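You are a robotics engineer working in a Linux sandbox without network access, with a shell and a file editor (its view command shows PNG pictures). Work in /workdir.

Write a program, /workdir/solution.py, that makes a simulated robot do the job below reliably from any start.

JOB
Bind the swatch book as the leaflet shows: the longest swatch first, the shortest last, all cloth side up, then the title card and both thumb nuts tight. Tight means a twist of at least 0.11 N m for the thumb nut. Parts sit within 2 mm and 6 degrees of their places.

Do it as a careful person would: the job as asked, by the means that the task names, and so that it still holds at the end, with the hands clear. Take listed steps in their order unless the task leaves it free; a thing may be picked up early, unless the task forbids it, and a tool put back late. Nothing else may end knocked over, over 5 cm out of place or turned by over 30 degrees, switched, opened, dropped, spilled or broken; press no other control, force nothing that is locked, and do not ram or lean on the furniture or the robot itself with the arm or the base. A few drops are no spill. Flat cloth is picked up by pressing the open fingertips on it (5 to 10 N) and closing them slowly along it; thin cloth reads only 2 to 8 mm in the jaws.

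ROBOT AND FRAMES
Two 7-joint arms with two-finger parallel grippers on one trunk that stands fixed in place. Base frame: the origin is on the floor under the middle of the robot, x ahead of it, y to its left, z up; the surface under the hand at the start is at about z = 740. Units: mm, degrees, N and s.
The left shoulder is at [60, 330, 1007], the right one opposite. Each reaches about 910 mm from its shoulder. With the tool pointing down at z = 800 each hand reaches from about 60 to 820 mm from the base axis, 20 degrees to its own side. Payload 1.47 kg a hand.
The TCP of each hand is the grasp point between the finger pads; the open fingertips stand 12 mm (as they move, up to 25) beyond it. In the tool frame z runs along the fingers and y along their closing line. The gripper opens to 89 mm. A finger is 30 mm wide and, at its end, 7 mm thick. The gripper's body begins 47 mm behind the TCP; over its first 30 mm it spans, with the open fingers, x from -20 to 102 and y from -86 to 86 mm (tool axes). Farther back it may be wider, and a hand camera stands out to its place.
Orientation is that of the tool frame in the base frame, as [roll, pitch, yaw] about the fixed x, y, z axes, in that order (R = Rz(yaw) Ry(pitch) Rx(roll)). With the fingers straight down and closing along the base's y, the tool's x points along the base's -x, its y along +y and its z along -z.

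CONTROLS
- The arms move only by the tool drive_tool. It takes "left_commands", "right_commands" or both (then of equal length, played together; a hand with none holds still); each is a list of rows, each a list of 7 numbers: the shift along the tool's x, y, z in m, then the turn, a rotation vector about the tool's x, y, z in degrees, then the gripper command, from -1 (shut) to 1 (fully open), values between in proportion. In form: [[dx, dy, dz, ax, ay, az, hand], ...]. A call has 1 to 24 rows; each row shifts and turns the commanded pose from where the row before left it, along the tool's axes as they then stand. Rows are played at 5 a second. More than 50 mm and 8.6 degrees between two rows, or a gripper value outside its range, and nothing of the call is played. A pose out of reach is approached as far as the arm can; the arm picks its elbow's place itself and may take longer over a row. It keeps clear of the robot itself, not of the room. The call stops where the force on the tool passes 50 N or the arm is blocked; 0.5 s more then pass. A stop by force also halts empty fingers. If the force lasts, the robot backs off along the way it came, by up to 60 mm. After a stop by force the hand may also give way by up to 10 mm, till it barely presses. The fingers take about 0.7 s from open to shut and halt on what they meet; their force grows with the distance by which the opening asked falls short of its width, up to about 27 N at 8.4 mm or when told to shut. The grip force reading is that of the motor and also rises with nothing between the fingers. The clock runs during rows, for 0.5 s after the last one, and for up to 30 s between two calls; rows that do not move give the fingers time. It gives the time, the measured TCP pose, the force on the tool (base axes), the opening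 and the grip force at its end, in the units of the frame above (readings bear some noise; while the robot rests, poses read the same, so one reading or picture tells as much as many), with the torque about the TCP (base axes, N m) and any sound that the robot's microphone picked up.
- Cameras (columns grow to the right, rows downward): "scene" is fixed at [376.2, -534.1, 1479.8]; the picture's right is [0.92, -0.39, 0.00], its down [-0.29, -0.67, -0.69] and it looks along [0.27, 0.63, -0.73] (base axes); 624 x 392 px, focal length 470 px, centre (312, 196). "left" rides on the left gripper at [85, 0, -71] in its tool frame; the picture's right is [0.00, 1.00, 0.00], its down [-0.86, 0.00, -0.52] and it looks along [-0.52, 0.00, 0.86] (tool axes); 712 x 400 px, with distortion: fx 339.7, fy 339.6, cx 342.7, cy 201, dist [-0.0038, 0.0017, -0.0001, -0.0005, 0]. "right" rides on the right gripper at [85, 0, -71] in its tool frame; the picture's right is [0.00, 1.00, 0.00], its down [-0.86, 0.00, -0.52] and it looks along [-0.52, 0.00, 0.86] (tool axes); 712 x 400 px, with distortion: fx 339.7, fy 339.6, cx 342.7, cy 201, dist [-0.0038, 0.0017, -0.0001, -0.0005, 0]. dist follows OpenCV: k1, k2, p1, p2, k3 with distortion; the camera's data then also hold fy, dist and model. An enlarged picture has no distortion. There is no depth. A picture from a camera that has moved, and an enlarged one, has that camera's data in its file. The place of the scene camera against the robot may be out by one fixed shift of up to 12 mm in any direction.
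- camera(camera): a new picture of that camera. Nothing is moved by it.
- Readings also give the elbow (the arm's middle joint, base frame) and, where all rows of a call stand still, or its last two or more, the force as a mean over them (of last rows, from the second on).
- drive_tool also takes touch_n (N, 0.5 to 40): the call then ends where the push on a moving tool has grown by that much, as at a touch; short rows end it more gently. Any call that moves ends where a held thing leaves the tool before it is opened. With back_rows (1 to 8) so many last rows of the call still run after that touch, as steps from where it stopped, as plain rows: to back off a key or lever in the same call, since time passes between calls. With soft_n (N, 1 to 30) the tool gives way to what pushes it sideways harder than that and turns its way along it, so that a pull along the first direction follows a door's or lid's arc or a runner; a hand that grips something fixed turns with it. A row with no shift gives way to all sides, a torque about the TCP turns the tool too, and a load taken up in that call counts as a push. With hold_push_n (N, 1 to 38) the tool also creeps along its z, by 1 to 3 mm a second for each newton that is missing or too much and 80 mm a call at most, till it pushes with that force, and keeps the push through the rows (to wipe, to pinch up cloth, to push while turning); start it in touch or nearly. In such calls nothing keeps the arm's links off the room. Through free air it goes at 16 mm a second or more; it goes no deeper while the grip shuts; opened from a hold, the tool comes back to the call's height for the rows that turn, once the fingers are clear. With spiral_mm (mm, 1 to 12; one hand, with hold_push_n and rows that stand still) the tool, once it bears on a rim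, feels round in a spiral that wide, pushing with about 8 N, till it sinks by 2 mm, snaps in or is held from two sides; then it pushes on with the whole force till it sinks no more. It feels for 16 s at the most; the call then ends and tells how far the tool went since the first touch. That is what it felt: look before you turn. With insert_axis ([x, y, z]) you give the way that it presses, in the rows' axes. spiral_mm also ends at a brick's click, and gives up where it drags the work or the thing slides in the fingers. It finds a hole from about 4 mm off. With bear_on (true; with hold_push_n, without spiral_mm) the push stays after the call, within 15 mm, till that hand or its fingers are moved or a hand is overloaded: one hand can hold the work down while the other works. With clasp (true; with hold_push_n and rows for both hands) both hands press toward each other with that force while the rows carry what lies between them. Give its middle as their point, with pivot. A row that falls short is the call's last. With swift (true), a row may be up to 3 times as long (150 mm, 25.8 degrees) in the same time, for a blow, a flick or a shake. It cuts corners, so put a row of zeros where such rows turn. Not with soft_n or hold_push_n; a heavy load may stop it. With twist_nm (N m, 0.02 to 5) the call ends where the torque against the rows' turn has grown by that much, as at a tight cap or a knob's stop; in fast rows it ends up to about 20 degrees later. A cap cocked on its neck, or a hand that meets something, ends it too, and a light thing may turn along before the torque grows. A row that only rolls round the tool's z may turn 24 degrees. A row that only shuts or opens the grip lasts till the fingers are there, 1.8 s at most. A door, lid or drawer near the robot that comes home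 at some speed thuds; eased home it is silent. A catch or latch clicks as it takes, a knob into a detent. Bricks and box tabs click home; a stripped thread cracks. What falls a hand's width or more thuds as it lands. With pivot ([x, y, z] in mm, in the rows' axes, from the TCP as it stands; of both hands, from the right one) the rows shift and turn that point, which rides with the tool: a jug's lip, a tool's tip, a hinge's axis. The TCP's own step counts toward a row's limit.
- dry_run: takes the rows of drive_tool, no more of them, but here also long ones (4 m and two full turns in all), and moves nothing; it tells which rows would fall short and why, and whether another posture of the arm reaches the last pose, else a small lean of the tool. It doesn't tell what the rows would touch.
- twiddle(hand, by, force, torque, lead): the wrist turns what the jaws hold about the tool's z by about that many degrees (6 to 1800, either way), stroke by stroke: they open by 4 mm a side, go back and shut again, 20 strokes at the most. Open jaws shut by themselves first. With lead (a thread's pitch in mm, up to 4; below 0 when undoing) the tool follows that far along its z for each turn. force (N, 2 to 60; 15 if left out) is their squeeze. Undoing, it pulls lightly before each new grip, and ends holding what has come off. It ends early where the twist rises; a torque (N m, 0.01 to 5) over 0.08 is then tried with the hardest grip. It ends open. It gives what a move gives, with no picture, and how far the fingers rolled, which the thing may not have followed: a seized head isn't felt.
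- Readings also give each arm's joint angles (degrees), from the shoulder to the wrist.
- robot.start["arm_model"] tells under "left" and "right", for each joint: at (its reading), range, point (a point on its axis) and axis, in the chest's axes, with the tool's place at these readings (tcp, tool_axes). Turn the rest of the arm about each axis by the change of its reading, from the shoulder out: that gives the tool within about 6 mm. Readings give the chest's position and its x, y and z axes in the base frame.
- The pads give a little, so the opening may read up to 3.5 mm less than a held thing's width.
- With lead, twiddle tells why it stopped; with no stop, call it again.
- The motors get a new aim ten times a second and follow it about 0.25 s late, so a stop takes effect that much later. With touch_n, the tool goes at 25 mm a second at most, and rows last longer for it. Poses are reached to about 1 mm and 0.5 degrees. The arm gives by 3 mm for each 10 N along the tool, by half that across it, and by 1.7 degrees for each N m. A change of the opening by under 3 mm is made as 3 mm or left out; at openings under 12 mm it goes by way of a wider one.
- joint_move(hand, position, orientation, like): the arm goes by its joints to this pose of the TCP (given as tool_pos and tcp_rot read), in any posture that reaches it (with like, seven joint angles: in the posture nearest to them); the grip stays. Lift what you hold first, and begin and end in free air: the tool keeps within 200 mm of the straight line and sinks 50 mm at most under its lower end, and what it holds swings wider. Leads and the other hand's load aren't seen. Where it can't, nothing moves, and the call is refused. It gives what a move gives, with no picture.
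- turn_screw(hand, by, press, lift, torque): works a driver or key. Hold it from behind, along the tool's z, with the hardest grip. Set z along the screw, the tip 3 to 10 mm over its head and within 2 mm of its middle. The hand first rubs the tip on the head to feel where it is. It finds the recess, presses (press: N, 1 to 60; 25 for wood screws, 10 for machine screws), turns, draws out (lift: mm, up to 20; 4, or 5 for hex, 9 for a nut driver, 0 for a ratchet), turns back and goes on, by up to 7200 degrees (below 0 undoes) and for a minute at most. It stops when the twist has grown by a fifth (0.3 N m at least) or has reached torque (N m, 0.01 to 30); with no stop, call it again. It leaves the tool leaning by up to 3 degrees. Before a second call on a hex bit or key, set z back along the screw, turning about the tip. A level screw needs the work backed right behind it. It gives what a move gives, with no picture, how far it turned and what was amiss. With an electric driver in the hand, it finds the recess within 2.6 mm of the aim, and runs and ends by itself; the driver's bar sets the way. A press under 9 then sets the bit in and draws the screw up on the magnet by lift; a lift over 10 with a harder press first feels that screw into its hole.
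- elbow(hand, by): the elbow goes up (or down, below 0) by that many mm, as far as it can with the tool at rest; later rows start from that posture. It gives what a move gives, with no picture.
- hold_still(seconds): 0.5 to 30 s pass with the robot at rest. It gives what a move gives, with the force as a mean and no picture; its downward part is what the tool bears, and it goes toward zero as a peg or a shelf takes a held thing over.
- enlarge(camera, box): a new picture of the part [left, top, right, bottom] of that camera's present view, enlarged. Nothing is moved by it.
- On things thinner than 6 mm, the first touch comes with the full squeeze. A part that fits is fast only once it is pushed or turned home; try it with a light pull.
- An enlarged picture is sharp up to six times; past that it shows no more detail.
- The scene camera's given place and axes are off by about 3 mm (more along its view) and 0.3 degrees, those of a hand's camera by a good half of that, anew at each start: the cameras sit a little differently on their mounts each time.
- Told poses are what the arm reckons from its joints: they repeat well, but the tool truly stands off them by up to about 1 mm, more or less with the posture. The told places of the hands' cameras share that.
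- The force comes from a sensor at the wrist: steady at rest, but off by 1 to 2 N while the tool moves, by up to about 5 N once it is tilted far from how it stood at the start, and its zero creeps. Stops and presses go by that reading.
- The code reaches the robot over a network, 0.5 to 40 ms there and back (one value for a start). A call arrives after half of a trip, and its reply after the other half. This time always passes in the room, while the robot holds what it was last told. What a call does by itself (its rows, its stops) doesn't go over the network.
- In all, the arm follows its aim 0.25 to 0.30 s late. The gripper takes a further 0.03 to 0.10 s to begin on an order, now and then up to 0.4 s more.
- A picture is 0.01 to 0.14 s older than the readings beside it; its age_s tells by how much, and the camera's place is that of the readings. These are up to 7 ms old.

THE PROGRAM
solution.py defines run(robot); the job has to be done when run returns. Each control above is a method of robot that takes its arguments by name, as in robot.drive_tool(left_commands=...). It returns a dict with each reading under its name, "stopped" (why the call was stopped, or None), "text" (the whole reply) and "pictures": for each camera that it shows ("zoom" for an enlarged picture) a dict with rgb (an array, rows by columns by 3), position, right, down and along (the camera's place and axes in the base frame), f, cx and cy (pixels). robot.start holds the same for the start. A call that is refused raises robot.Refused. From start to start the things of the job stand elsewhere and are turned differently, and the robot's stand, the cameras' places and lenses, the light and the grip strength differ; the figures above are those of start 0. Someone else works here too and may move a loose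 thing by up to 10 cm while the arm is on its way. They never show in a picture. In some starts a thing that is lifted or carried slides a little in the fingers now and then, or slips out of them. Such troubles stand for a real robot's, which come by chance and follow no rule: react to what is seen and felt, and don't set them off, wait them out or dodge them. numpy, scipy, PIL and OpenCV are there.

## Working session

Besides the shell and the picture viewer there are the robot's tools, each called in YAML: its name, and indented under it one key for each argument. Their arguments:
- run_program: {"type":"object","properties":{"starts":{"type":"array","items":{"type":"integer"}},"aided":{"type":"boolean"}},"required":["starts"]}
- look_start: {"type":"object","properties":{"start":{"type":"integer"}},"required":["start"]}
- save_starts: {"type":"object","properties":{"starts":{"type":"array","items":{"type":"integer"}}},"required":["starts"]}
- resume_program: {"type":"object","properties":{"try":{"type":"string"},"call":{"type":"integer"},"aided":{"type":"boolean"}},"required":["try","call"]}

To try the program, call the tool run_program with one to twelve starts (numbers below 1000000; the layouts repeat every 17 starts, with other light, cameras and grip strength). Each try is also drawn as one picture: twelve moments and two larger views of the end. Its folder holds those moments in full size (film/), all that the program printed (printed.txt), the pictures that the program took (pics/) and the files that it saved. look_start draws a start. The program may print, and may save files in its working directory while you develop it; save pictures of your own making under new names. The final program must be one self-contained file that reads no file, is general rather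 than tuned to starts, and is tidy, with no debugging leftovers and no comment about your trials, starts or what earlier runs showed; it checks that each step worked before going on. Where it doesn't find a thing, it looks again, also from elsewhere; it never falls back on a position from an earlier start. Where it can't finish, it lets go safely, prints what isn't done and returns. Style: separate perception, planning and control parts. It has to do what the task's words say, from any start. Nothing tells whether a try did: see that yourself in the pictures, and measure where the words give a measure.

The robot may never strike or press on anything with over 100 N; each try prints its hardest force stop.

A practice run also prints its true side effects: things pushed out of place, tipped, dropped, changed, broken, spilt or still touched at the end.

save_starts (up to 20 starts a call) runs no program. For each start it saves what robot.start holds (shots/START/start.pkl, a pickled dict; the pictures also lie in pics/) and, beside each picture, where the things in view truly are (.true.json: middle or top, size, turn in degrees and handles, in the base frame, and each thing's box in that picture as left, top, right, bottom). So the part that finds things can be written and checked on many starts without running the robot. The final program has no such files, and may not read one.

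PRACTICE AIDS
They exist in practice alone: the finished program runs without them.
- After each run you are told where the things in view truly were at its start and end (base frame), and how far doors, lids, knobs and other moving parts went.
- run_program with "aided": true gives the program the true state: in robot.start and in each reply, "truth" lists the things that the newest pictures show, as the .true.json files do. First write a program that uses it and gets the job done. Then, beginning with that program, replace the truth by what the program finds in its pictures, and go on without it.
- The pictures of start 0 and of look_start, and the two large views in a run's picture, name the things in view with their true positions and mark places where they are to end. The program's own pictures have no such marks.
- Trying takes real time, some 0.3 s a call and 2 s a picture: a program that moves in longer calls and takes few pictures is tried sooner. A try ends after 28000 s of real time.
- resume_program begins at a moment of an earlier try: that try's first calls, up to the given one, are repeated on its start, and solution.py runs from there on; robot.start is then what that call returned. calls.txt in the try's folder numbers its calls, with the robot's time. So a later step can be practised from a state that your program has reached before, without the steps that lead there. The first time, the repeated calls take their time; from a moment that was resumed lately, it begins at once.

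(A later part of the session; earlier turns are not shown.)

```bash
cd /workdir && ls && wc -l src/*.py && cat src/a_head.py src/b_fit.py src/c_models.py
```

```text
dev
pics
runs
shots
solution.py
src
start0
  153 src/a_head.py
  198 src/b_fit.py
  159 src/c_models.py
  161 src/d_find.py
  160 src/e_scene.py
  278 src/f_plan.py
  117 src/g_control.py
  461 src/h_job.py
 1687 total
"""Binds the swatch book: swatches from the longest to the shortest, the title card, two thumb nuts.

Parts of this file:
  dimensions   of the parts and of the gripper
  perception   finds cards, posts, nuts and the leaflet in the hand cameras' pictures
  planning     chooses the hand, the grip and the places to look from and to put things down
  control      moves the arms
  the job      the steps, each with its check and its remedy

Lengths are in mm and angles in degrees. A pose is a 4 x 4 matrix in the base frame.
"""
from contextlib import suppress
from dataclasses import dataclass, replace
from functools import lru_cache
from itertools import combinations, pairwise, product

import cv2
import numpy as np
from scipy import ndimage
from scipy.spatial.transform import Rotation

# ======================================================================================
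# Dimensions
# ======================================================================================

# A card's frame lies on its top face midway between the holes: x to the header's end, z up.
SWATCH_LENGTHS = (198, 182, 166, 150, 134, 118, 102, 86, 70)
CARD_WIDTH, CARD_THICKNESS = 58.0, 3.0
HEADER_END, CLOTH_START, CLOTH_THICKNESS = 14.0, -8.3, 0.4
HOLE_PLACES, HOLE_RADIUS = (-18.0, 18.0), 3.1
TITLE_LENGTH, TITLE_LINES = 52, ((-21.3, -15.0), (-33.0, -26.7))
BLOCK_SIZE = (8.0, 22.0, 8.0)                  # a card waits on two blocks, HEADER_END from its ends

# The book's frame lies midway between the tips of the posts, turned like the cards on them.
# Rectangles are (lowest x, lowest y, highest x, highest y); profiles are (radius, height).
POST_HEIGHT, POST_PROFILE = 38.0, ((1.5, 0.0), (2.55, -1.2), (2.55, -9.0))
BACK, BACK_THICKNESS = (-191.0, -34.0, 17.0, 34.0), 3.5
RAILS = ((-181, 34.5, 7, 44.5), (-181, -44.5, 7, -34.5), (17.5, -30, 27.5, 30), (-201.5, -30, -191.5, 30))
RAIL_HEIGHT = 5.0
BESIDE_RAILS = ((-195, 46, 30, 58), (-195, -58, 30, -46), (29, -46, 40, 46), (10, 33, 29, 46), (10, -46, 29, -33))
BOARD, BOARD_THICKNESS = (-216.0, -430.0, 104.0, 430.0), 9.0

# The leaflet's frame lies at the middle of its foot: x up its face, z out of it.
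LEAFLET_WIDTH, LEAFLET_LENGTH, LEAFLET_SLOPE = 420.0, 297.0, 63.0

# A nut's frame lies in its middle, z along its bore.
NUT_RADIUS, NUT_HEIGHT, NUT_FACE, NUT_MOUTH = 8.5, 14.0, 7.4, 3.5
THREAD_PITCH = 0.8
NUT_PROFILE = ((NUT_FACE, 7.0), (8.35, 6.0), (8.35, -6.0), (NUT_FACE, -7.0))

TABLE_ABOUT = 740.0
HANDS = ("left", "right")
OPEN = 88.9
FINGER_HALF_WIDTH = 15.0
CAMERA_PLACE, CAMERA_SIGHT = np.array([85.0, 0.0, -70.5]), np.array([-0.44, 0.0, 0.9])     # in the tool frame
UP = np.array([0.0, 0.0, 1.0])


def tip_reach(opening):
    """How far the fingertips stand beyond the TCP; the fingers swing on 55 mm links."""
    return np.sqrt(55.0 ** 2 - (opening / 2 - 9.0) ** 2) - 29.85


def finger_boxes(opening):
    """The fingers as boxes (low corner, high corner) in the tool frame."""
    inner, tip, half = opening / 2, tip_reach(opening), FINGER_HALF_WIDTH
    one = [((-half, inner, tip - 15), (half, inner + 7.7, tip)),
           ((-half, inner, tip - 36), (half, inner + 10, tip - 15)),
           ((-half, inner, tip - 62), (half, inner + 24, tip - 36)),
           ((-20, 0, -77), (20, inner + 42, -47))]
    return np.array(one + [((lo[0], -hi[1], lo[2]), (hi[0], -lo[1], hi[2])) for lo, hi in one], float)


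BODY_BOXES = np.array([((-38, -52, -160), (38, 52, -77)), ((60, -20, -110), (108, 20, -47))], float)


# ======================================================================================
# Poses
# ======================================================================================

def unit(v):
    return v / (np.linalg.norm(v, axis=-1, keepdims=True) + 1e-12)


def shift(x=0.0, y=0.0, z=0.0):
    pose = np.eye(4)
    pose[:3, 3] = x, y, z
    return pose


def turn(x=0.0, y=0.0, z=0.0):
    """A turn given as a rotation vector."""
    pose = np.eye(4)
    pose[:3, :3] = Rotation.from_rotvec([x, y, z], degrees=True).as_matrix()
    return pose


def level_pose(point, heading=0.0):
    return shift(*point) @ turn(z=heading)


def inverse(pose):
    return np.linalg.inv(pose)


def carry(pose, points):
    """Points given in the pose's own axes, in the axes that the pose is given in."""
    return np.asarray(points, float) @ pose[:3, :3].T + pose[:3, 3]


def raised(pose, height):
    return shift(z=height) @ pose


def heading_of(direction):
    return np.degrees(np.arctan2(direction[1], direction[0]))


def angle_between(a, b):
    return np.degrees(np.arccos(np.clip(unit(a) @ unit(b), -1, 1)))


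def rotation_vector(pose):
    return Rotation.from_matrix(pose[:3, :3]).as_rotvec(degrees=True)


def swing(a, b):
    """The shortest turn that takes direction a to direction b."""
    return turn(*unit(np.cross(a, b)) * angle_between(a, b))


def untilted(pose, upward, tolerance):
    """The pose with its z swung onto a direction, if it is within tolerance of it: a slight tilt shows poorly."""
    if angle_between(pose[:3, 2], upward) > tolerance:
        return pose
    return shift(*pose[:3, 3]) @ swing(pose[:3, 2], upward) @ shift(*-pose[:3, 3]) @ pose


def distance(a, b):
    return np.linalg.norm(a[:3, 3] - b[:3, 3])


def corners(low, high):
    return np.array(list(product(*zip(low, high))), float)


def box_of(rectangle, bottom, top):
    return corners((*rectangle[:2], bottom), (*rectangle[2:], top))


def within(points, rectangle, margin=0.0):
    low, high = np.array(rectangle[:2]) - margin, np.array(rectangle[2:]) + margin
    return ((points[..., :2] >= low) & (points[..., :2] <= high)).all(-1)
# ======================================================================================
# Perception: pictures and the fitting of edges
# ======================================================================================

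class View:
    """A hand camera's picture with its geometry. Channels: red, green, blue, brassiness."""

    def __init__(self, picture, tool, camera_place, opening=None):
        self.tool = tool
        self.eye = carry(tool, camera_place)
        self.axes = np.array([picture["right"], picture["down"], picture["along"]], float)
        self.focal = np.array([picture["f"], picture.get("fy", picture["f"])], float)
        self.centre = np.array([picture["cx"], picture["cy"]], float)
        self.distortion = np.array(picture.get("dist", np.zeros(5)), float)
        rgb = cv2.GaussianBlur(np.asarray(picture["rgb"], np.float32), (0, 0), 0.6)
        red, green, blue = np.moveaxis(rgb, -1, 0)
        self.image = np.dstack([rgb, (np.minimum(red, 1.3 * green) - blue) / (red + blue + 12)])
        self.free = np.zeros(red.shape, np.uint8)
        self.free[2:-2, 2:-2] = 1
        if opening is not None:
            for low, high in finger_boxes(opening):
                self.paint(self.free, carry(tool, corners(low - 0.5, high + 0.5)), 0)

    def scale(self, point):
        """Pixels per mm at a point."""
        return self.focal[0] / max((point - self.eye) @ self.axes[2], 1.0)

    def project(self, points):
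        local = (points - self.eye) @ self.axes.T
        flat = np.clip(local[..., :2] / np.maximum(local[..., 2:], 1.0), -3, 3)
        x, y = flat[..., 0], flat[..., 1]
        k1, k2, p1, p2, k3 = self.distortion
        r2 = x * x + y * y
        radial = 1 + r2 * (k1 + r2 * (k2 + r2 * k3))
        bent = np.stack([x * radial + 2 * p1 * x * y + p2 * (r2 + 2 * x * x),
                         y * radial + p1 * (r2 + 2 * y * y) + 2 * p2 * x * y], -1)
        return bent * self.focal + self.centre

    def at_height(self, point, z):
        """Where the line of sight through a point passes the height z."""
        return self.eye + (point - self.eye) * (z - self.eye[2]) / (point[2] - self.eye[2])

    def paint(self, mask, points, value):
        outline = cv2.convexHull(np.round(self.project(points)).astype(np.int32))
        cv2.fillConvexPoly(mask, outline, value)

    def sample(self, pixels):
        """The channels at a table of pixels, and which of them the gripper leaves in sight."""
        pixels = np.ascontiguousarray(pixels, np.float32)
        values = cv2.remap(self.image, pixels, None, cv2.INTER_LINEAR, borderMode=cv2.BORDER_REPLICATE)
        return values, cv2.remap(self.free, pixels, None, cv2.INTER_NEAREST) > 0

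    def shows(self, points):
        return self.sample(self.project(np.reshape(points, (1, -1, 3))))[1].all()

    def flatten(self, plane, xs, ys):
        """The picture as it lies in a pose's xy plane: rows along xs, columns along ys."""
        grid = np.stack(np.broadcast_arrays(xs[:, None], ys[None, :], 0.0), -1)
        return self.sample(self.project(carry(plane, grid)))

    def patch(self, plane, rectangle):
        """The colours in a rectangle of a pose's xy plane; not numbers where it is out of sight."""
        x0, y0, x1, y1 = rectangle
        image, seen = self.flatten(plane, np.arange(x0, x1), np.arange(y0, y1))
        return image[seen][:, :3] if seen.mean() > 0.8 else np.full((1, 3), np.nan)


@dataclass
class Edge:
    """A run of points on a thing's edge, with the thing on its left as the camera sees it."""
    points: np.ndarray
    cue: str               # the thing is "lighter", "darker" or more "brass", or just another "colour"
    wall: float = 0.0      # the depth of the side face under the edge, which blurs it where it shows
    weight: float = 1.0


@dataclass
class Fit:
    pose: np.ndarray
    support: float         # the share of the model's edges that the picture bears out


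def straight(a, b, z=0.0, step=1.5):
    count = max(4, int(np.hypot(b[0] - a[0], b[1] - a[1]) / step))
    return np.linspace((*a, z), (*b, z), count)


def sides(rectangle, z=0.0, step=1.5, corner=2.0):
    """A rectangle's sides without its corners: at the highest x, the highest y, the lowest x, the lowest y."""
    x0, y0, x1, y1 = rectangle
    return [straight((x1, y0 + corner), (x1, y1 - corner), z, step),
            straight((x1 - corner, y1), (x0 + corner, y1), z, step),
            straight((x0, y1 - corner), (x0, y0 + corner), z, step),
            straight((x0 + corner, y0), (x1 - corner, y0), z, step)]


def ring(radius, z=0.0, y=0.0, count=24):
    angles = np.arange(count) * 2 * np.pi / count
    return np.stack([radius * np.cos(angles), y + radius * np.sin(angles), np.full(count, z)], -1)


def silhouette(view, pose, profile, y=0.0, count=48):
    """The outline of a convex turned part, as points on it, from its lowest point on."""
    points = np.vstack([ring(radius, z, y, 48) for radius, z in profile])
    pixels = view.project(carry(pose, points))
    order = cv2.convexHull(pixels.astype(np.float32), clockwise=True, returnPoints=False)[:, 0]
    order = np.roll(order, -np.argmin(points[order, 2]))
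    order = np.append(order, order[0])
    length = np.append(0, np.cumsum(np.linalg.norm(np.diff(pixels[order], axis=0), axis=1)))
    stations = np.linspace(0, length[-1], count, endpoint=False)
    return np.stack([np.interp(stations, length, points[order, axis]) for axis in range(3)], -1)


def contrast(inside, outside, level, cue):
    """How strongly the channels change from inside to outside in the way that the cue says."""
    change = inside - outside
    if cue in ("lighter", "darker"):
        return change[..., :3].mean(-1) / (level + 12) * (1 if cue == "lighter" else -1)
    strength = np.linalg.norm(change[..., :3], axis=-1) / np.sqrt(3) / (level + 12)
    return strength * np.clip(change[..., 3] / 0.04, -1, 1) if cue == "brass" else strength


def outward(pixels):
    along = unit(np.gradient(pixels, axis=-2))
    return np.stack([-along[..., 1], along[..., 0]], -1)


def edge_scores(view, edges, poses, gap=1.5):
    """For each of many poses, how well the picture changes across the edges, gap pixels to either side."""
    poses = np.asarray(poses)
    scores = np.zeros(len(poses))
    for edge in edges:
        pixels = view.project(edge.points @ poses[:, :3, :3].transpose(0, 2, 1) + poses[:, None, :3, 3])
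        across = gap * outward(pixels)
        (inside, seen_in), (outside, seen_out) = view.sample(pixels - across), view.sample(pixels + across)
        strength = contrast(inside, outside, (inside + outside)[..., :3].mean(-1) / 2, edge.cue)
        scores += edge.weight * (np.tanh(3 * strength) * (seen_in & seen_out)).sum(1)
    return scores


def slide_to_edges(view, edges, pose, span, depths=(0.0,)):
    """Shifts the pose by up to span across the line of sight, to where its edges show best."""
    scale = view.scale(pose[:3, 3])
    steps = np.linspace(-span, span, 2 * int(np.clip(span * scale / 1.5, 2, 14)) + 1)
    axes = np.vstack([view.axes[:2], unit(pose[:3, 3] - view.eye)])
    poses = np.tile(pose, (len(steps) ** 2 * len(depths), 1, 1))
    poses[:, :3, 3] += np.array(list(product(steps, steps, depths))) @ axes
    return poses[np.argmax(edge_scores(view, edges, poses, max(1.5, (steps[1] - steps[0]) * scale)))]


def trace_edge(view, pose, edge, reach):
    """Seeks the edge across its expected line. For each point: the point, its normal, the pixel found,
    the edge's strength there, the width in which the side face shows, and the edge's weight."""
    pixels = view.project(carry(pose, edge.points))
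    normals = outward(pixels)
    steps = np.arange(-reach - 2, reach + 3)
    profiles, seen = view.sample(pixels[:, None] + steps[None, :, None] * normals[:, None])
    profiles = ndimage.uniform_filter1d(profiles, 3, axis=0, mode="nearest")
    level = profiles[..., :3].mean(axis=(1, 2))[:, None]
    strength = contrast(profiles[:, :-2], profiles[:, 2:], level, edge.cue)
    nearness = np.exp(-0.5 * (steps[2:-2] / reach) ** 2)
    peak = np.argmax(strength[:, 1:-1] * nearness, axis=1) + 1
    before, best, after = (strength[np.arange(len(peak)), peak + i] for i in (-1, 0, 1))
    between = 0.5 * (after - before) / np.maximum(2 * best - before - after, 1e-6)
    found = pixels + (steps[peak + 1] + np.clip(between, -1, 1))[:, None] * normals
    foot = view.project(carry(pose, edge.points - edge.wall * UP))
    face = np.maximum(((foot - pixels) * normals).sum(1), 0)
    return edge.points, normals, found, np.where(seen.all(1), best, np.nan), face, np.full(len(peak), edge.weight)


def fit_edges(view, model, start, loose, reach=2.0):
    """Moves a model from its start pose onto the picture's edges, which are at most reach away.
    loose tells how uncertain the start is, along and about its own axes."""
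    pose, loose, scale = start, np.array(loose, float), view.scale(start[:3, 3])
    noise = max(0.35, 0.06 * scale)
    nudges = [shift(*0.1 * axis) for axis in np.eye(3)] + [turn(*0.1 * axis) for axis in np.eye(3)]

    def misses(trial):
        return ((found - view.project(carry(trial, points))) * normals).sum(1)

    for share in (1.0, 0.6, 0.35, 0.2):
        band = int(np.clip(share * reach * scale, 2, 40))
        traces = [trace_edge(view, pose, edge, band) for edge in model(view, pose)]
        points, normals, found, strength, face, weight = (np.concatenate(part) for part in zip(*traces))
        seen, strength = np.isfinite(strength), np.nan_to_num(strength)
        trust = weight * np.clip(strength / 0.08, 0, 1) ** 2 / (1 + (face / (2 * noise)) ** 2)
        for spread in (0.5 * band, 0.25 * band, 0.1 * band):
            miss = misses(pose)
            slopes = np.stack([(miss - misses(pose @ nudge)) / 0.1 for nudge in nudges], -1)
            weights = trust / (1 + (miss / max(spread, noise)) ** 2) / (3 * noise) ** 2
            drift = inverse(start) @ pose
            drift = np.append(drift[:3, 3], rotation_vector(drift))
            step = np.linalg.solve(slopes.T @ (slopes * weights[:, None]) + np.diag(loose ** -2),
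                                   slopes.T @ (miss * weights) - drift / loose ** 2)
            pose = pose @ shift(*step[:3]) @ turn(*step[3:])
    miss = misses(pose)
    borne_out = (strength > 0.03) & (miss > -3 * noise) & (miss < 3 * noise + face)
    return Fit(pose, weight[borne_out].sum() / max(weight[seen].sum(), 0.7 * weight.sum()))
# ======================================================================================
# Perception: the things' edges, and their poses from a guess
# ======================================================================================

@dataclass(eq=False)
class Card:
    length: int = None             # unknown while its tail hasn't shown
    pose: np.ndarray = None
    sharpness: float = 0.0         # how well it showed where its pose was taken; 0 while it is lost
    home: np.ndarray = None        # its pose on its blocks

    @property
    def is_title(self):
        return self.length == TITLE_LENGTH

    @property
    def name(self):
        return "the title card" if self.is_title else f"the {self.length} mm swatch"

    @property
    def rectangle(self):
        return HEADER_END - (self.length or TITLE_LENGTH), -CARD_WIDTH / 2, HEADER_END, CARD_WIDTH / 2

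    @property
    def box(self):
        return box_of(self.rectangle, -CARD_THICKNESS, 0)

    def lies_at(self, pose):
        return distance(self.pose, pose) < 9 and angle_between(self.pose[:3, 0], pose[:3, 0]) < 8

    def edges(self, view=None, pose=None):
        cue = "colour" if self.is_title else "lighter"
        holes = [Edge(ring(HOLE_RADIUS, -CLOTH_THICKNESS, y)[::-1], cue, CARD_THICKNESS, 0.6) for y in HOLE_PLACES]
        return holes + (self.title_edges(view, pose) if self.is_title else self.swatch_edges(-120))

    def stacked_edges(self, view, pose):
        """On the posts the holes are filled, and the header's end hardly shows against the ones under it."""
        return (self.title_edges(view, pose) if self.is_title else self.swatch_edges(-35))[1:]

    def swatch_edges(self, farthest):
        """The header's end and sides, and the cloth's edges as far as x = farthest."""
        tail, right, head, left = self.rectangle
        header = sides((CLOTH_START, right, head, left), -CLOTH_THICKNESS)
        cloth = sides((max(tail, farthest), right, CLOTH_START, left), step=4)
        return ([Edge(header[i], "colour", CARD_THICKNESS) for i in (0, 1, 3)] + [Edge(cloth[0], "darker", 0, 3)]
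                + [Edge(side, "colour", CARD_THICKNESS, 0.5) for side in cloth[1::2]])

    def title_edges(self, view, pose):
        """The title card is black all over: where a side face shows, its foot is the edge that is seen."""
        eye, edges = carry(inverse(pose), view.eye), []
        for side in sides(self.rectangle, -CLOTH_THICKNESS):
            face_shows = np.cross(side[-1] - side[0], eye - side[0])[2] < 0
            edges.append(Edge(side - face_shows * (CARD_THICKNESS - CLOTH_THICKNESS) * UP, "colour"))
        return edges


@dataclass(eq=False)
class Nut:
    pose: np.ndarray
    sharpness: float = 0.0
    name = "a thumb nut"
    box = corners((-NUT_RADIUS, -NUT_RADIUS, -NUT_HEIGHT / 2), (NUT_RADIUS, NUT_RADIUS, NUT_HEIGHT / 2))

    @property
    def upright(self):
        return abs(self.pose[2, 2]) > 0.7

    @staticmethod
    def edges(view, pose):
        end = np.sign((view.eye - pose[:3, 3]) @ pose[:3, 2]) or 1.0
        edges = [Edge(silhouette(view, pose, NUT_PROFILE), "brass")]
        if abs(unit(view.eye - pose[:3, 3]) @ pose[:3, 2]) > 0.35:
            edges += [Edge(ring(radius, end * NUT_HEIGHT / 2), "colour", 0, 0.5) for radius in (NUT_FACE, NUT_MOUTH)]
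        return edges


def post_edges(view, pose, places=HOLE_PLACES):
    edges = []
    for y in places:
        outline = silhouette(view, pose, POST_PROFILE, y)
        edges += [Edge(outline[outline[:, 2] > POST_PROFILE[-1][1] + 0.01], "brass"),
                  Edge(ring(POST_PROFILE[0][0], y=y, count=16), "colour", 0, 0.5)]
    return edges


def rail_edges(view=None, pose=None):
    """The long sides of the wooden rails around the book's back."""
    top = RAIL_HEIGHT - BACK_THICKNESS - POST_HEIGHT
    return [Edge(side, "lighter") for rail in RAILS for side in sides(rail, top, step=4) if len(side) > 4]


def finger_edges(opening):
    inner, tip = opening / 2, tip_reach(opening)
    lines = (((-14.3, inner, tip - 16), (-14.3, inner, tip - 4)),
             ((-12, inner, tip - 1.3), (11, inner, tip - 1.3)),
             ((15, inner + 3, tip - 1.3), (15, inner + 6, tip - 1.3)),
             ((15, inner + 7.8, tip - 3), (15, inner + 7.8, tip - 13)),
             ((15, inner + 8.7, tip - 19), (15, inner + 8.7, tip - 32)))
    runs = [np.linspace(*line, 8) for line in lines]
    return [Edge(run * (1, -1, 1), "darker") for run in runs] + [Edge(run[::-1], "darker") for run in runs]


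def locate_camera(picture, tool, opening):
    """Where the camera truly sits on the gripper, from the fingers' outline; None if that doesn't show."""
    view, edges = View(picture, tool, CAMERA_PLACE), finger_edges(opening)
    start = slide_to_edges(view, edges, tool, 5.0, np.arange(-5.0, 5.5))
    fit = fit_edges(view, lambda *_: edges, start, (3, 3, 3, 0.1, 0.1, 0.1), 1.2)
    return CAMERA_PLACE - (inverse(tool) @ fit.pose)[:3, 3] if fit.support > 0.75 else None


def locate(view, model, guess, search, loose, least_support):
    """The pose of a thing that is at most search away from the guess; None if it isn't there."""
    def drift(pose):
        return (inverse(guess) @ pose)[:3, 3]

    edges, spread = model(view, guess), np.maximum(loose[:3], 0.3)
    depths = np.linspace(-1, 1, 5) * spread[2] if spread[2] > 1 else (0.0,)
    drifts = [np.zeros(3)] + [drift(slide_to_edges(view, edges, guess, search, (depth,))) for depth in depths]
    fits = [fit_edges(view, model, guess @ shift(*np.clip(start, -3 * np.array(loose[:3]), 3 * np.array(loose[:3]))), loose)
            for start in drifts]
    fit = max(fits, key=lambda fit: fit.support - 0.01 * np.sum((drift(fit.pose) / spread) ** 2))
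    return fit.pose if fit.support >= least_support else None


def locate_nut(view, spot, search):
    """The pose of a nut that stands or lies near a spot; None if there is none."""
    postures = [np.eye(4)] + [turn(z=heading) @ turn(y=90) for heading in range(0, 180, 20)]
    fits = []
    for posture in postures:
        guess = shift(*spot) @ posture
        start = slide_to_edges(view, Nut.edges(view, guess), guess, search)
        loose = (3, 3, 1, 1, 1, 1) if posture is postures[0] else (1, 3, 3, 12, 1, 1)
        fits.append(fit_edges(view, Nut.edges, start, loose))
        if fits[0].support > 0.85:
            break
    best = max(fits, key=lambda fit: fit.support)
    return best.pose if best.support > 0.5 else None


def measure_length(view, pose):
    """A swatch's length, or None if its tail is hidden. The cloth ends at the first sharp change across it;
    a faint change counts only where the white label lies just before it."""
    xs = np.arange(CLOTH_START - 4, -230, -1.0)
    strip, seen = view.flatten(pose, xs, np.arange(-24.0, 25.0))
    label_side, plain_side = strip[:, :21, :3].mean(1), strip[:, -21:, :3].mean(1)
    level = plain_side.mean(1) + 12
    lighter = (label_side - plain_side).mean(1) / level
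    places = np.arange(24, len(xs) - 4)
    change = np.array([np.abs(plain_side[i - 3:i].mean(0) - plain_side[i + 1:i + 4].mean(0)).max() / level[i - 2]
                       for i in places])
    label = np.array([lighter[i - 10:i - 4].mean() - max(lighter[i - 22:i - 14].mean(), lighter[i - 1:i + 2].mean())
                      for i in places])
    ends = np.flatnonzero((change > 0.25) | ((change > 0.04) & (label > 0.25)))
    if not len(ends):
        return None
    end = places[ends[0] + np.argmax(change[ends[0]:ends[0] + 6])]
    if seen[:end + 4].mean(1).min() < 0.9:
        return None
    return next((length for length in SWATCH_LENGTHS if abs(HEADER_END - xs[end] - length) < 6), None)
```

```bash
cd /workdir && cat src/d_find.py src/e_scene.py
```

```text
# ======================================================================================
# Perception: finding things without a guess
# ======================================================================================

class TopView:
    """A view flattened onto a level plane, around the spot under the camera."""

    def __init__(self, view, z, cell):
        self.z, self.cell = z, cell
        span = min(1.3 * (view.eye[2] - z), 400)
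        xs, ys = (np.arange(middle - span, middle + span, 10.0) for middle in view.eye[:2])
        rows, columns = np.nonzero(view.flatten(shift(z=z), xs, ys)[1])
        self.xs, self.ys = (np.arange(part.min() - 10, part.max() + 10, cell) for part in (xs[rows], ys[columns]))
        self.image, self.seen = view.flatten(shift(z=z), self.xs, self.ys)

    def peaks(self, score, least, apart):
        """The points where the score is highest for some way around, the best first."""
        size = 2 * int(apart / self.cell) + 1
        rows, columns = np.nonzero((score >= least) & (score == ndimage.maximum_filter(score, size)) & self.seen)
        order = np.argsort(-score[rows, columns])
        return [(np.array([self.xs[rows[i]], self.ys[columns[i]], self.z]), (rows[i], columns[i])) for i in order]

    def around(self, channel, radius):
        """A channel's values in twelve directions around every cell."""
        return np.array([np.roll(channel, np.round(step[:2] / self.cell).astype(int), (0, 1))
                         for step in ring(radius, count=12)])

    def matches(self, marks, grounds, headings, least):
        """The poses at which a pattern shows: brassy rectangles (marks) against plain ones (grounds)."""
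        outline = np.vstack([box_of(rectangle, 0, 0) for rectangle in (*marks, *grounds)])
        brass = np.where(self.seen, self.image[..., 3], 0).astype(np.float32)
        scores = []
        for heading in headings:
            turned = carry(turn(z=heading), outline)[:, :2] / self.cell
            low, high = np.floor(turned.min(0)).astype(int), np.ceil(turned.max(0)).astype(int)
            grid = np.stack(np.broadcast_arrays(*np.ogrid[low[0]:high[0] + 1, low[1]:high[1] + 1], 0), -1)
            local = carry(turn(z=-heading), grid * self.cell)
            marked, plain = (np.any([within(local, part) for part in parts], axis=0) for parts in (marks, grounds))
            area = (marked | plain).astype(np.float32)
            pattern = area * (marked - marked.sum() / area.sum())
            likeness, total, energy = (cv2.filter2D(image, -1, kernel.astype(np.float32), anchor=(-low[1], -low[0]))
                                       for image, kernel in ((brass, pattern), (brass, area), (brass ** 2, area)))
            spread = energy - total ** 2 / area.sum() + area.sum() * 0.02 ** 2
            scores.append(likeness / np.sqrt(spread * (pattern ** 2).sum()))
        best = np.argmax(scores, axis=0)
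        return [level_pose(point, headings[best[cell]]) for point, cell in self.peaks(np.max(scores, 0), least, 40)]


def find_swatches(view, z):
    """Swatches show as two dark holes in a white header. Most lie level, at about the height z."""
    top = TopView(view, z, 1.0)
    white = ndimage.gaussian_filter(top.image[..., :3].min(-1), 1.0)
    rim = top.around(white, 5.0).min(0)
    holes = [point for point, _ in top.peaks((rim - white) / (rim + 25), 0.12, 5)[:80]]
    edges, cards = Card().edges(), []
    for a, b in combinations(holes, 2):
        if not 0.5 < np.linalg.norm(a - b) / np.ptp(HOLE_PLACES) < 1.3:
            continue
        best = Fit(None, 0.72)
        for rolls, pitches, loose in (((0,), (0,), 3), (range(-56, 57, 8), range(-30, 31, 10), 8)):
            poses = [pose for pair, roll, pitch in product(((a, b), (b, a)), rolls, pitches)
                     for pose in [pose_by_holes(view, *pair, roll) @ turn(y=pitch)] if -22 < pose[2, 3] - z < 45]
            if poses and best.support < 0.92:
                start = poses[np.argmax(edge_scores(view, edges, poses))]
                fit = fit_edges(view, lambda *_: edges, start, (5, 5, 5, loose, loose, 5))
                best = fit if fit.support > best.support + 0.05 * (best.pose is not None) else best
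        if best.pose is not None and looks_like_swatch(view, best.pose):
            pose = about_as_high(view, best.pose, z)
            cards.append(Card(measure_length(view, pose), pose, sharpness(view, best)))
    return cards


def about_as_high(view, pose, z):
    """Distance and tilt show poorly from afar: a card that may lie level at the height z is taken to."""
    far = (view.eye[2] - z) / 300
    if abs(pose[2, 3] - z) > 14 * far ** 2 or angle_between(pose[:3, 2], UP) > 10 * far:
        return pose
    return level_pose(view.at_height(pose[:3, 3], z), heading_of(pose[:3, 0]))


def pose_by_holes(view, left, right, roll):
    """The pose of a card whose holes lie on the lines of sight through two points, the left one raised by roll."""
    rays = np.array([left, right]) - view.eye
    rays /= -rays[:, 2:]
    spacing, roll = np.ptp(HOLE_PLACES), np.radians(roll)
    apart, offset = rays[0] - rays[1], -spacing * np.sin(roll) * rays.mean(0)
    depth = np.roots([apart @ apart, 2 * apart @ offset, offset @ offset - spacing ** 2]).real.max()
    across = depth * apart + offset
    middle = view.eye + depth * rays.mean(0) - spacing * np.sin(roll) * apart / 4
    return level_pose(middle, heading_of(across) - 90) @ turn(x=np.degrees(roll))


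def find_title(view, z):
    """The title card shows as two lines of gold on plain dark grey."""
    title, lines = Card(TITLE_LENGTH), [(low, -21, high, 21) for low, high in TITLE_LINES]
    fits = []
    for guess in TopView(view, z, 2.0).matches(lines, [title.rectangle], np.arange(0, 360, 10), 0.55)[:4]:
        for pose in (guess, guess @ shift(TITLE_LINES[0][1] + TITLE_LINES[1][0]) @ turn(z=180)):
            start = slide_to_edges(view, title.edges(view, pose), pose, 3)
            fits.append(fit_edges(view, title.edges, start, (4, 4, 6, 8, 8, 6)))
    fits = [fit for fit in fits if fit.support > 0.6 and looks_like_title(view, fit.pose)]
    return [Card(TITLE_LENGTH, about_as_high(view, fit.pose, z), sharpness(view, fit))
            for fit in sorted(fits, key=lambda fit: -fit.support)[:1]]


def looks_like_title(view, pose):
    plain = np.vstack([view.patch(pose, part) for part in ((-11, -12, 11, 12), (-11, -25, -6, 25), (6, -25, 11, 25))])
    grey = plain.mean(0)
    gold = np.array([view.patch(pose, (low, -16, high, 16)).mean(0) for low, high in TITLE_LINES]) / grey
    return (np.all(plain.std(0) < 0.15 * grey + 2) and grey.min() > 0.55 * grey.max()
            and np.all(gold[:, 0] > 1.15) and np.all(gold[:, 0] > 1.1 * gold[:, 2]))


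def looks_like_swatch(view, pose):
    header, cloth = (view.patch(pose, (x, -25, x + 3, 25)).mean(0) for x in (CLOTH_START + 1.5, CLOTH_START - 4))
    return (cloth / header).min() < 0.88 and header.min() > 0.65 * header.max()


def sharpness(view, fit):
    """Near things that are seen from straight above, and wholly, are placed best."""
    sight = view.eye - fit.pose[:3, 3]
    return fit.support ** 2 * sight[2] / (sight @ sight)


def find_nuts(view, z, relief):
    """Nuts show as small round spots of brass. Their poses are rough, and taken to be upright."""
    top = TopView(view, z, 1.5)
    brass = ndimage.gaussian_filter(top.image[..., 3], 2.0)
    surroundings = np.sort(top.around(brass, 17), axis=0)[8]
    nuts = []
    for point, _ in top.peaks(brass - np.maximum(surroundings, 0), 0.27, 12)[:12]:
        guess = shift(*relief.resting(view, point, NUT_HEIGHT / 2))
        start = slide_to_edges(view, Nut.edges(view, guess), guess, 6)
        fit = fit_edges(view, Nut.edges, start, (3, 3, 1, 1, 1, 1))
        if fit.support > 0.45:
            nuts.append(Nut(level_pose(view.at_height(fit.pose[:3, 3], guess[2, 3])), sharpness(view, fit)))
    return nuts


def find_book(view, table):
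    """The book lies between wooden rails on a green board."""
    board = table + BOARD_THICKNESS
    for guess in TopView(view, board + RAIL_HEIGHT, 3.0).matches(RAILS, BESIDE_RAILS, np.arange(-45, 46, 3), 0.45)[:3]:
        guess[2, 3] = board + BACK_THICKNESS + POST_HEIGHT
        pose = locate(view, rail_edges, guess, 5, (5, 5, 0.2, 0.1, 0.1, 3), 0.75)
        if pose is not None:
            return pose
    return None


def find_leaflet(views, book, table):
    """The leaflet leans back from just behind the board: first its foot is sought, then its sides."""
    def best(runs, poses):
        edges = [Edge(run, "lighter") for run in runs]
        return poses[np.argmax(sum(edge_scores(view, edges, poses, 2.5) for view in views))]

    _, left, foot, right = sides((0, -LEAFLET_WIDTH / 2, 130, LEAFLET_WIDTH / 2), step=6)
    behind = level_pose((*book[:2, 3], table), heading_of(book[:3, 0])) @ shift(x=BOARD[2])
    pose = best([foot[np.abs(foot[:, 1]) < 120]], [behind @ shift(x) @ turn(z=heading) @ turn(y=-LEAFLET_SLOPE)
                                                   for x in range(6, 40, 2) for heading in range(-6, 7)])
    return best([left, right], [pose @ shift(y=y) for y in range(-200, 200, 2)])
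# ======================================================================================
# Perception: what is known of the scene
# ======================================================================================

FAINT = 1e-9                 # the sharpness of a pose that any new sight replaces


class Scene:
    """The book, the leaflet and the loose parts as they were last seen."""

    def __init__(self):
        self.table = TABLE_ABOUT
        self.book = self.leaflet = None
        self.cards = [Card(length) for length in (*SWATCH_LENGTHS, TITLE_LENGTH)]      # the loose ones, in their order
        self.strangers = []                    # swatches that were seen without their tails
        self.unmeasured = []                   # and those whose tails don't show from anywhere
        self.nuts, self.blocks = [], []
        self.bound = []                        # the cards on the posts, from the back up
        self.closed_posts = []                 # the places of the posts that carry a nut

    @property
    def stack_top(self):
        """The height of the top card, or of the back, in the book's frame."""
        return CARD_THICKNESS * len(self.bound) - POST_HEIGHT

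    def set_book(self, pose):
        """Where the book has clearly shifted, the board has, with all that is on it."""
        pose = level_pose(pose[:3, 3], heading_of(pose[:3, 0]))
        if self.book is not None and not self.on_posts(pose, 3):
            motion = pose @ inverse(self.book)
            self.blocks = [motion @ block for block in self.blocks]
            for thing in self.cards + self.nuts + self.bound:
                if thing.pose is not None:
                    thing.pose, thing.sharpness = motion @ thing.pose, min(thing.sharpness, FAINT)
            for card in self.cards:
                card.home = None if card.home is None else motion @ card.home
        self.book = pose

    def take_in_cards(self, view):
        z = self.table + BOARD_THICKNESS + BLOCK_SIZE[2] + CARD_THICKNESS
        for seen in find_swatches(view, z) + find_title(view, z) if self.cards else ():
            if not self.behind_leaflet(view, seen.pose[:3, 3]):
                self.merge_card(seen)
        self.strangers = [stranger for stranger in self.strangers
                          if not any(card.sharpness and card.lies_at(stranger.pose) for card in self.cards)]

    def merge_card(self, seen):
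        """A card is known again by its place or, if it was lost or moved, by its length."""
        alike = next((card for card in self.cards if card.length == seen.length), None)
        here = [card for card in self.cards if card.sharpness and card.lies_at(seen.pose)]
        if alike and not alike.sharpness:
            known = alike
            for covered in here:
                covered.sharpness = 0.0
        elif here:
            known = here[0] if seen.sharpness > here[0].sharpness and here[0].is_title == seen.is_title else None
        elif self.on_posts(seen.pose, 12):
            known = None
        else:
            known = alike
            if not seen.length and not any(other.lies_at(seen.pose) for other in self.strangers + self.unmeasured):
                self.strangers.append(seen)
        if known:
            known.pose, known.sharpness = untilted(seen.pose, UP, 2.5), seen.sharpness

    def take_in_nuts(self, view):
        for seen in find_nuts(view, self.table + BOARD_THICKNESS + NUT_HEIGHT / 2, Relief(self, self.nuts, False)):
            spot = seen.pose[:3, 3]
            if self.behind_leaflet(view, spot) or self.before_post(view, spot):
                continue
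            known = [nut for nut in self.nuts if np.linalg.norm(nut.pose[:2, 3] - spot[:2]) < 2 * NUT_RADIUS - 3]
            if not known:
                self.nuts.append(seen)
            elif seen.sharpness > known[0].sharpness:
                known[0].pose, known[0].sharpness = seen.pose, seen.sharpness

    def lose(self, thing):
        """The thing isn't where it was; what lies around it may have shifted, too."""
        self.nuts = [nut for nut in self.nuts if nut is not thing]
        for other in self.cards + self.nuts:
            other.sharpness = min(other.sharpness, FAINT)
        thing.sharpness, self.strangers, self.unmeasured = 0.0, [], []

    def note_blocks(self):
        """The blocks that the cards rest on stay behind when these are taken."""
        z = self.table + BOARD_THICKNESS + BLOCK_SIZE[2] + CARD_THICKNESS
        for card in self.cards:
            card.home = level_pose((*card.pose[:2, 3], z), heading_of(card.pose[:3, 0]))
            for x in (0, 2 * HEADER_END - card.length):
                self.blocks.append(card.home @ shift(x, 0, -CARD_THICKNESS))

    def ground(self, point):
        on_board = within(carry(inverse(self.book), point), BOARD, 1.0)
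        return self.table + BOARD_THICKNESS * on_board

    def on_posts(self, pose, tolerance=9.0):
        holes = [(0, y, 0) for y in HOLE_PLACES]
        return np.abs(carry(inverse(self.book) @ pose, holes) - holes)[:, :2].max() < tolerance

    def behind_leaflet(self, view, point):
        eye, point = carry(inverse(self.leaflet), [view.eye, point])
        crossing = eye + (point - eye) * eye[2] / (eye[2] - point[2])
        return within(crossing, (0, -LEAFLET_WIDTH / 2, LEAFLET_LENGTH, LEAFLET_WIDTH / 2))

    def before_post(self, view, point):
        """Whether the line of sight through a point passes the brass of a post, or of the nut on it."""
        heights = self.book[2, 3] + np.arange(self.stack_top, 8, 2)
        ray = carry(inverse(self.book), [view.at_height(point, z) for z in heights])
        return any(np.hypot(ray[:, 0], ray[:, 1] - y).min() < (NUT_RADIUS + 2 if y in self.closed_posts else 6)
                   for y in HOLE_PLACES)

    def solids(self, without, with_posts):
        """All that stands on the table, as (pose, box)."""
        board = -POST_HEIGHT - BACK_THICKNESS
        parts = [box_of(BOARD, board - BOARD_THICKNESS, board), box_of(BACK, board, -POST_HEIGHT)]
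        parts += [box_of(rail, board, board + RAIL_HEIGHT) for rail in RAILS]
        if with_posts:
            parts += [box_of((-3, y - 3, 3, y + 3), board, 0) for y in HOLE_PLACES]
            parts += [Nut.box + (0, y, self.stack_top + NUT_HEIGHT / 2) for y in self.closed_posts]
        block = corners(np.multiply(BLOCK_SIZE, (-0.5, -0.5, -1)), np.multiply(BLOCK_SIZE, (0.5, 0.5, 0)))
        leaflet = box_of((-6, -LEAFLET_WIDTH / 2 - 6, LEAFLET_LENGTH + 6, LEAFLET_WIDTH / 2 + 6), 0, 6)
        loose = [thing for thing in self.cards + self.strangers + self.nuts if thing.sharpness and thing not in without]
        return ([(self.book, box) for box in parts] + [(pose, block) for pose in self.blocks]
                + [(thing.pose, thing.box) for thing in self.bound + loose] + [(self.leaflet, leaflet)])


class Relief:
    """The heights of all that stands on the table, on a 1 mm grid."""
    LOW, SIZE = np.array([150, -850]), (1050, 1800)

    def __init__(self, scene, without=(), with_posts=True):
        slices = []
        for pose, box in scene.solids(without, with_posts):
            low, high = box.min(0), box.max(0)
            steps = (np.abs(pose[2, :2]) * (high - low)[:2]).astype(int) + 2
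            xs, ys = (np.linspace(low[axis], high[axis], steps[axis]) for axis in range(2))
            slices += [carry(pose, box_of((x0, y0, x1, y1), low[2], high[2]))
                       for (x0, x1), (y0, y1) in product(pairwise(xs), pairwise(ys))]
        heights = np.full(self.SIZE, scene.table, np.float32)
        for points in sorted(slices, key=lambda points: points[:, 2].max()):
            outline = np.round(points[:, :2] - self.LOW)[:, ::-1].astype(np.int32)
            cv2.fillConvexPoly(heights, cv2.convexHull(outline), float(points[:, 2].max()))
        self.widened = {0: heights}

    def under(self, points, margin=0):
        """The greatest height within margin of each point."""
        if margin not in self.widened:
            disc = cv2.getStructuringElement(cv2.MORPH_ELLIPSE, (2 * margin + 1,) * 2)
            self.widened[margin] = cv2.dilate(self.widened[0], disc)
        cells = np.clip(np.round(points[:, :2] - self.LOW).astype(int), 0, np.subtract(self.SIZE, 1))
        return self.widened[margin][cells[:, 0], cells[:, 1]]

    def room(self, points, margin):
        """How far the points could sink; below 0, how far they have to rise."""
        return (points[:, 2] - self.under(points, margin)).min()

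    def resting(self, view, point, height):
        """The first place on the line of sight through a point that is that high over what lies under it."""
        ray = np.array([view.at_height(point, z) for z in point[2] + np.arange(45, -20, -0.5)])
        return ray[np.argmax(ray[:, 2] - height <= self.under(ray))]
```

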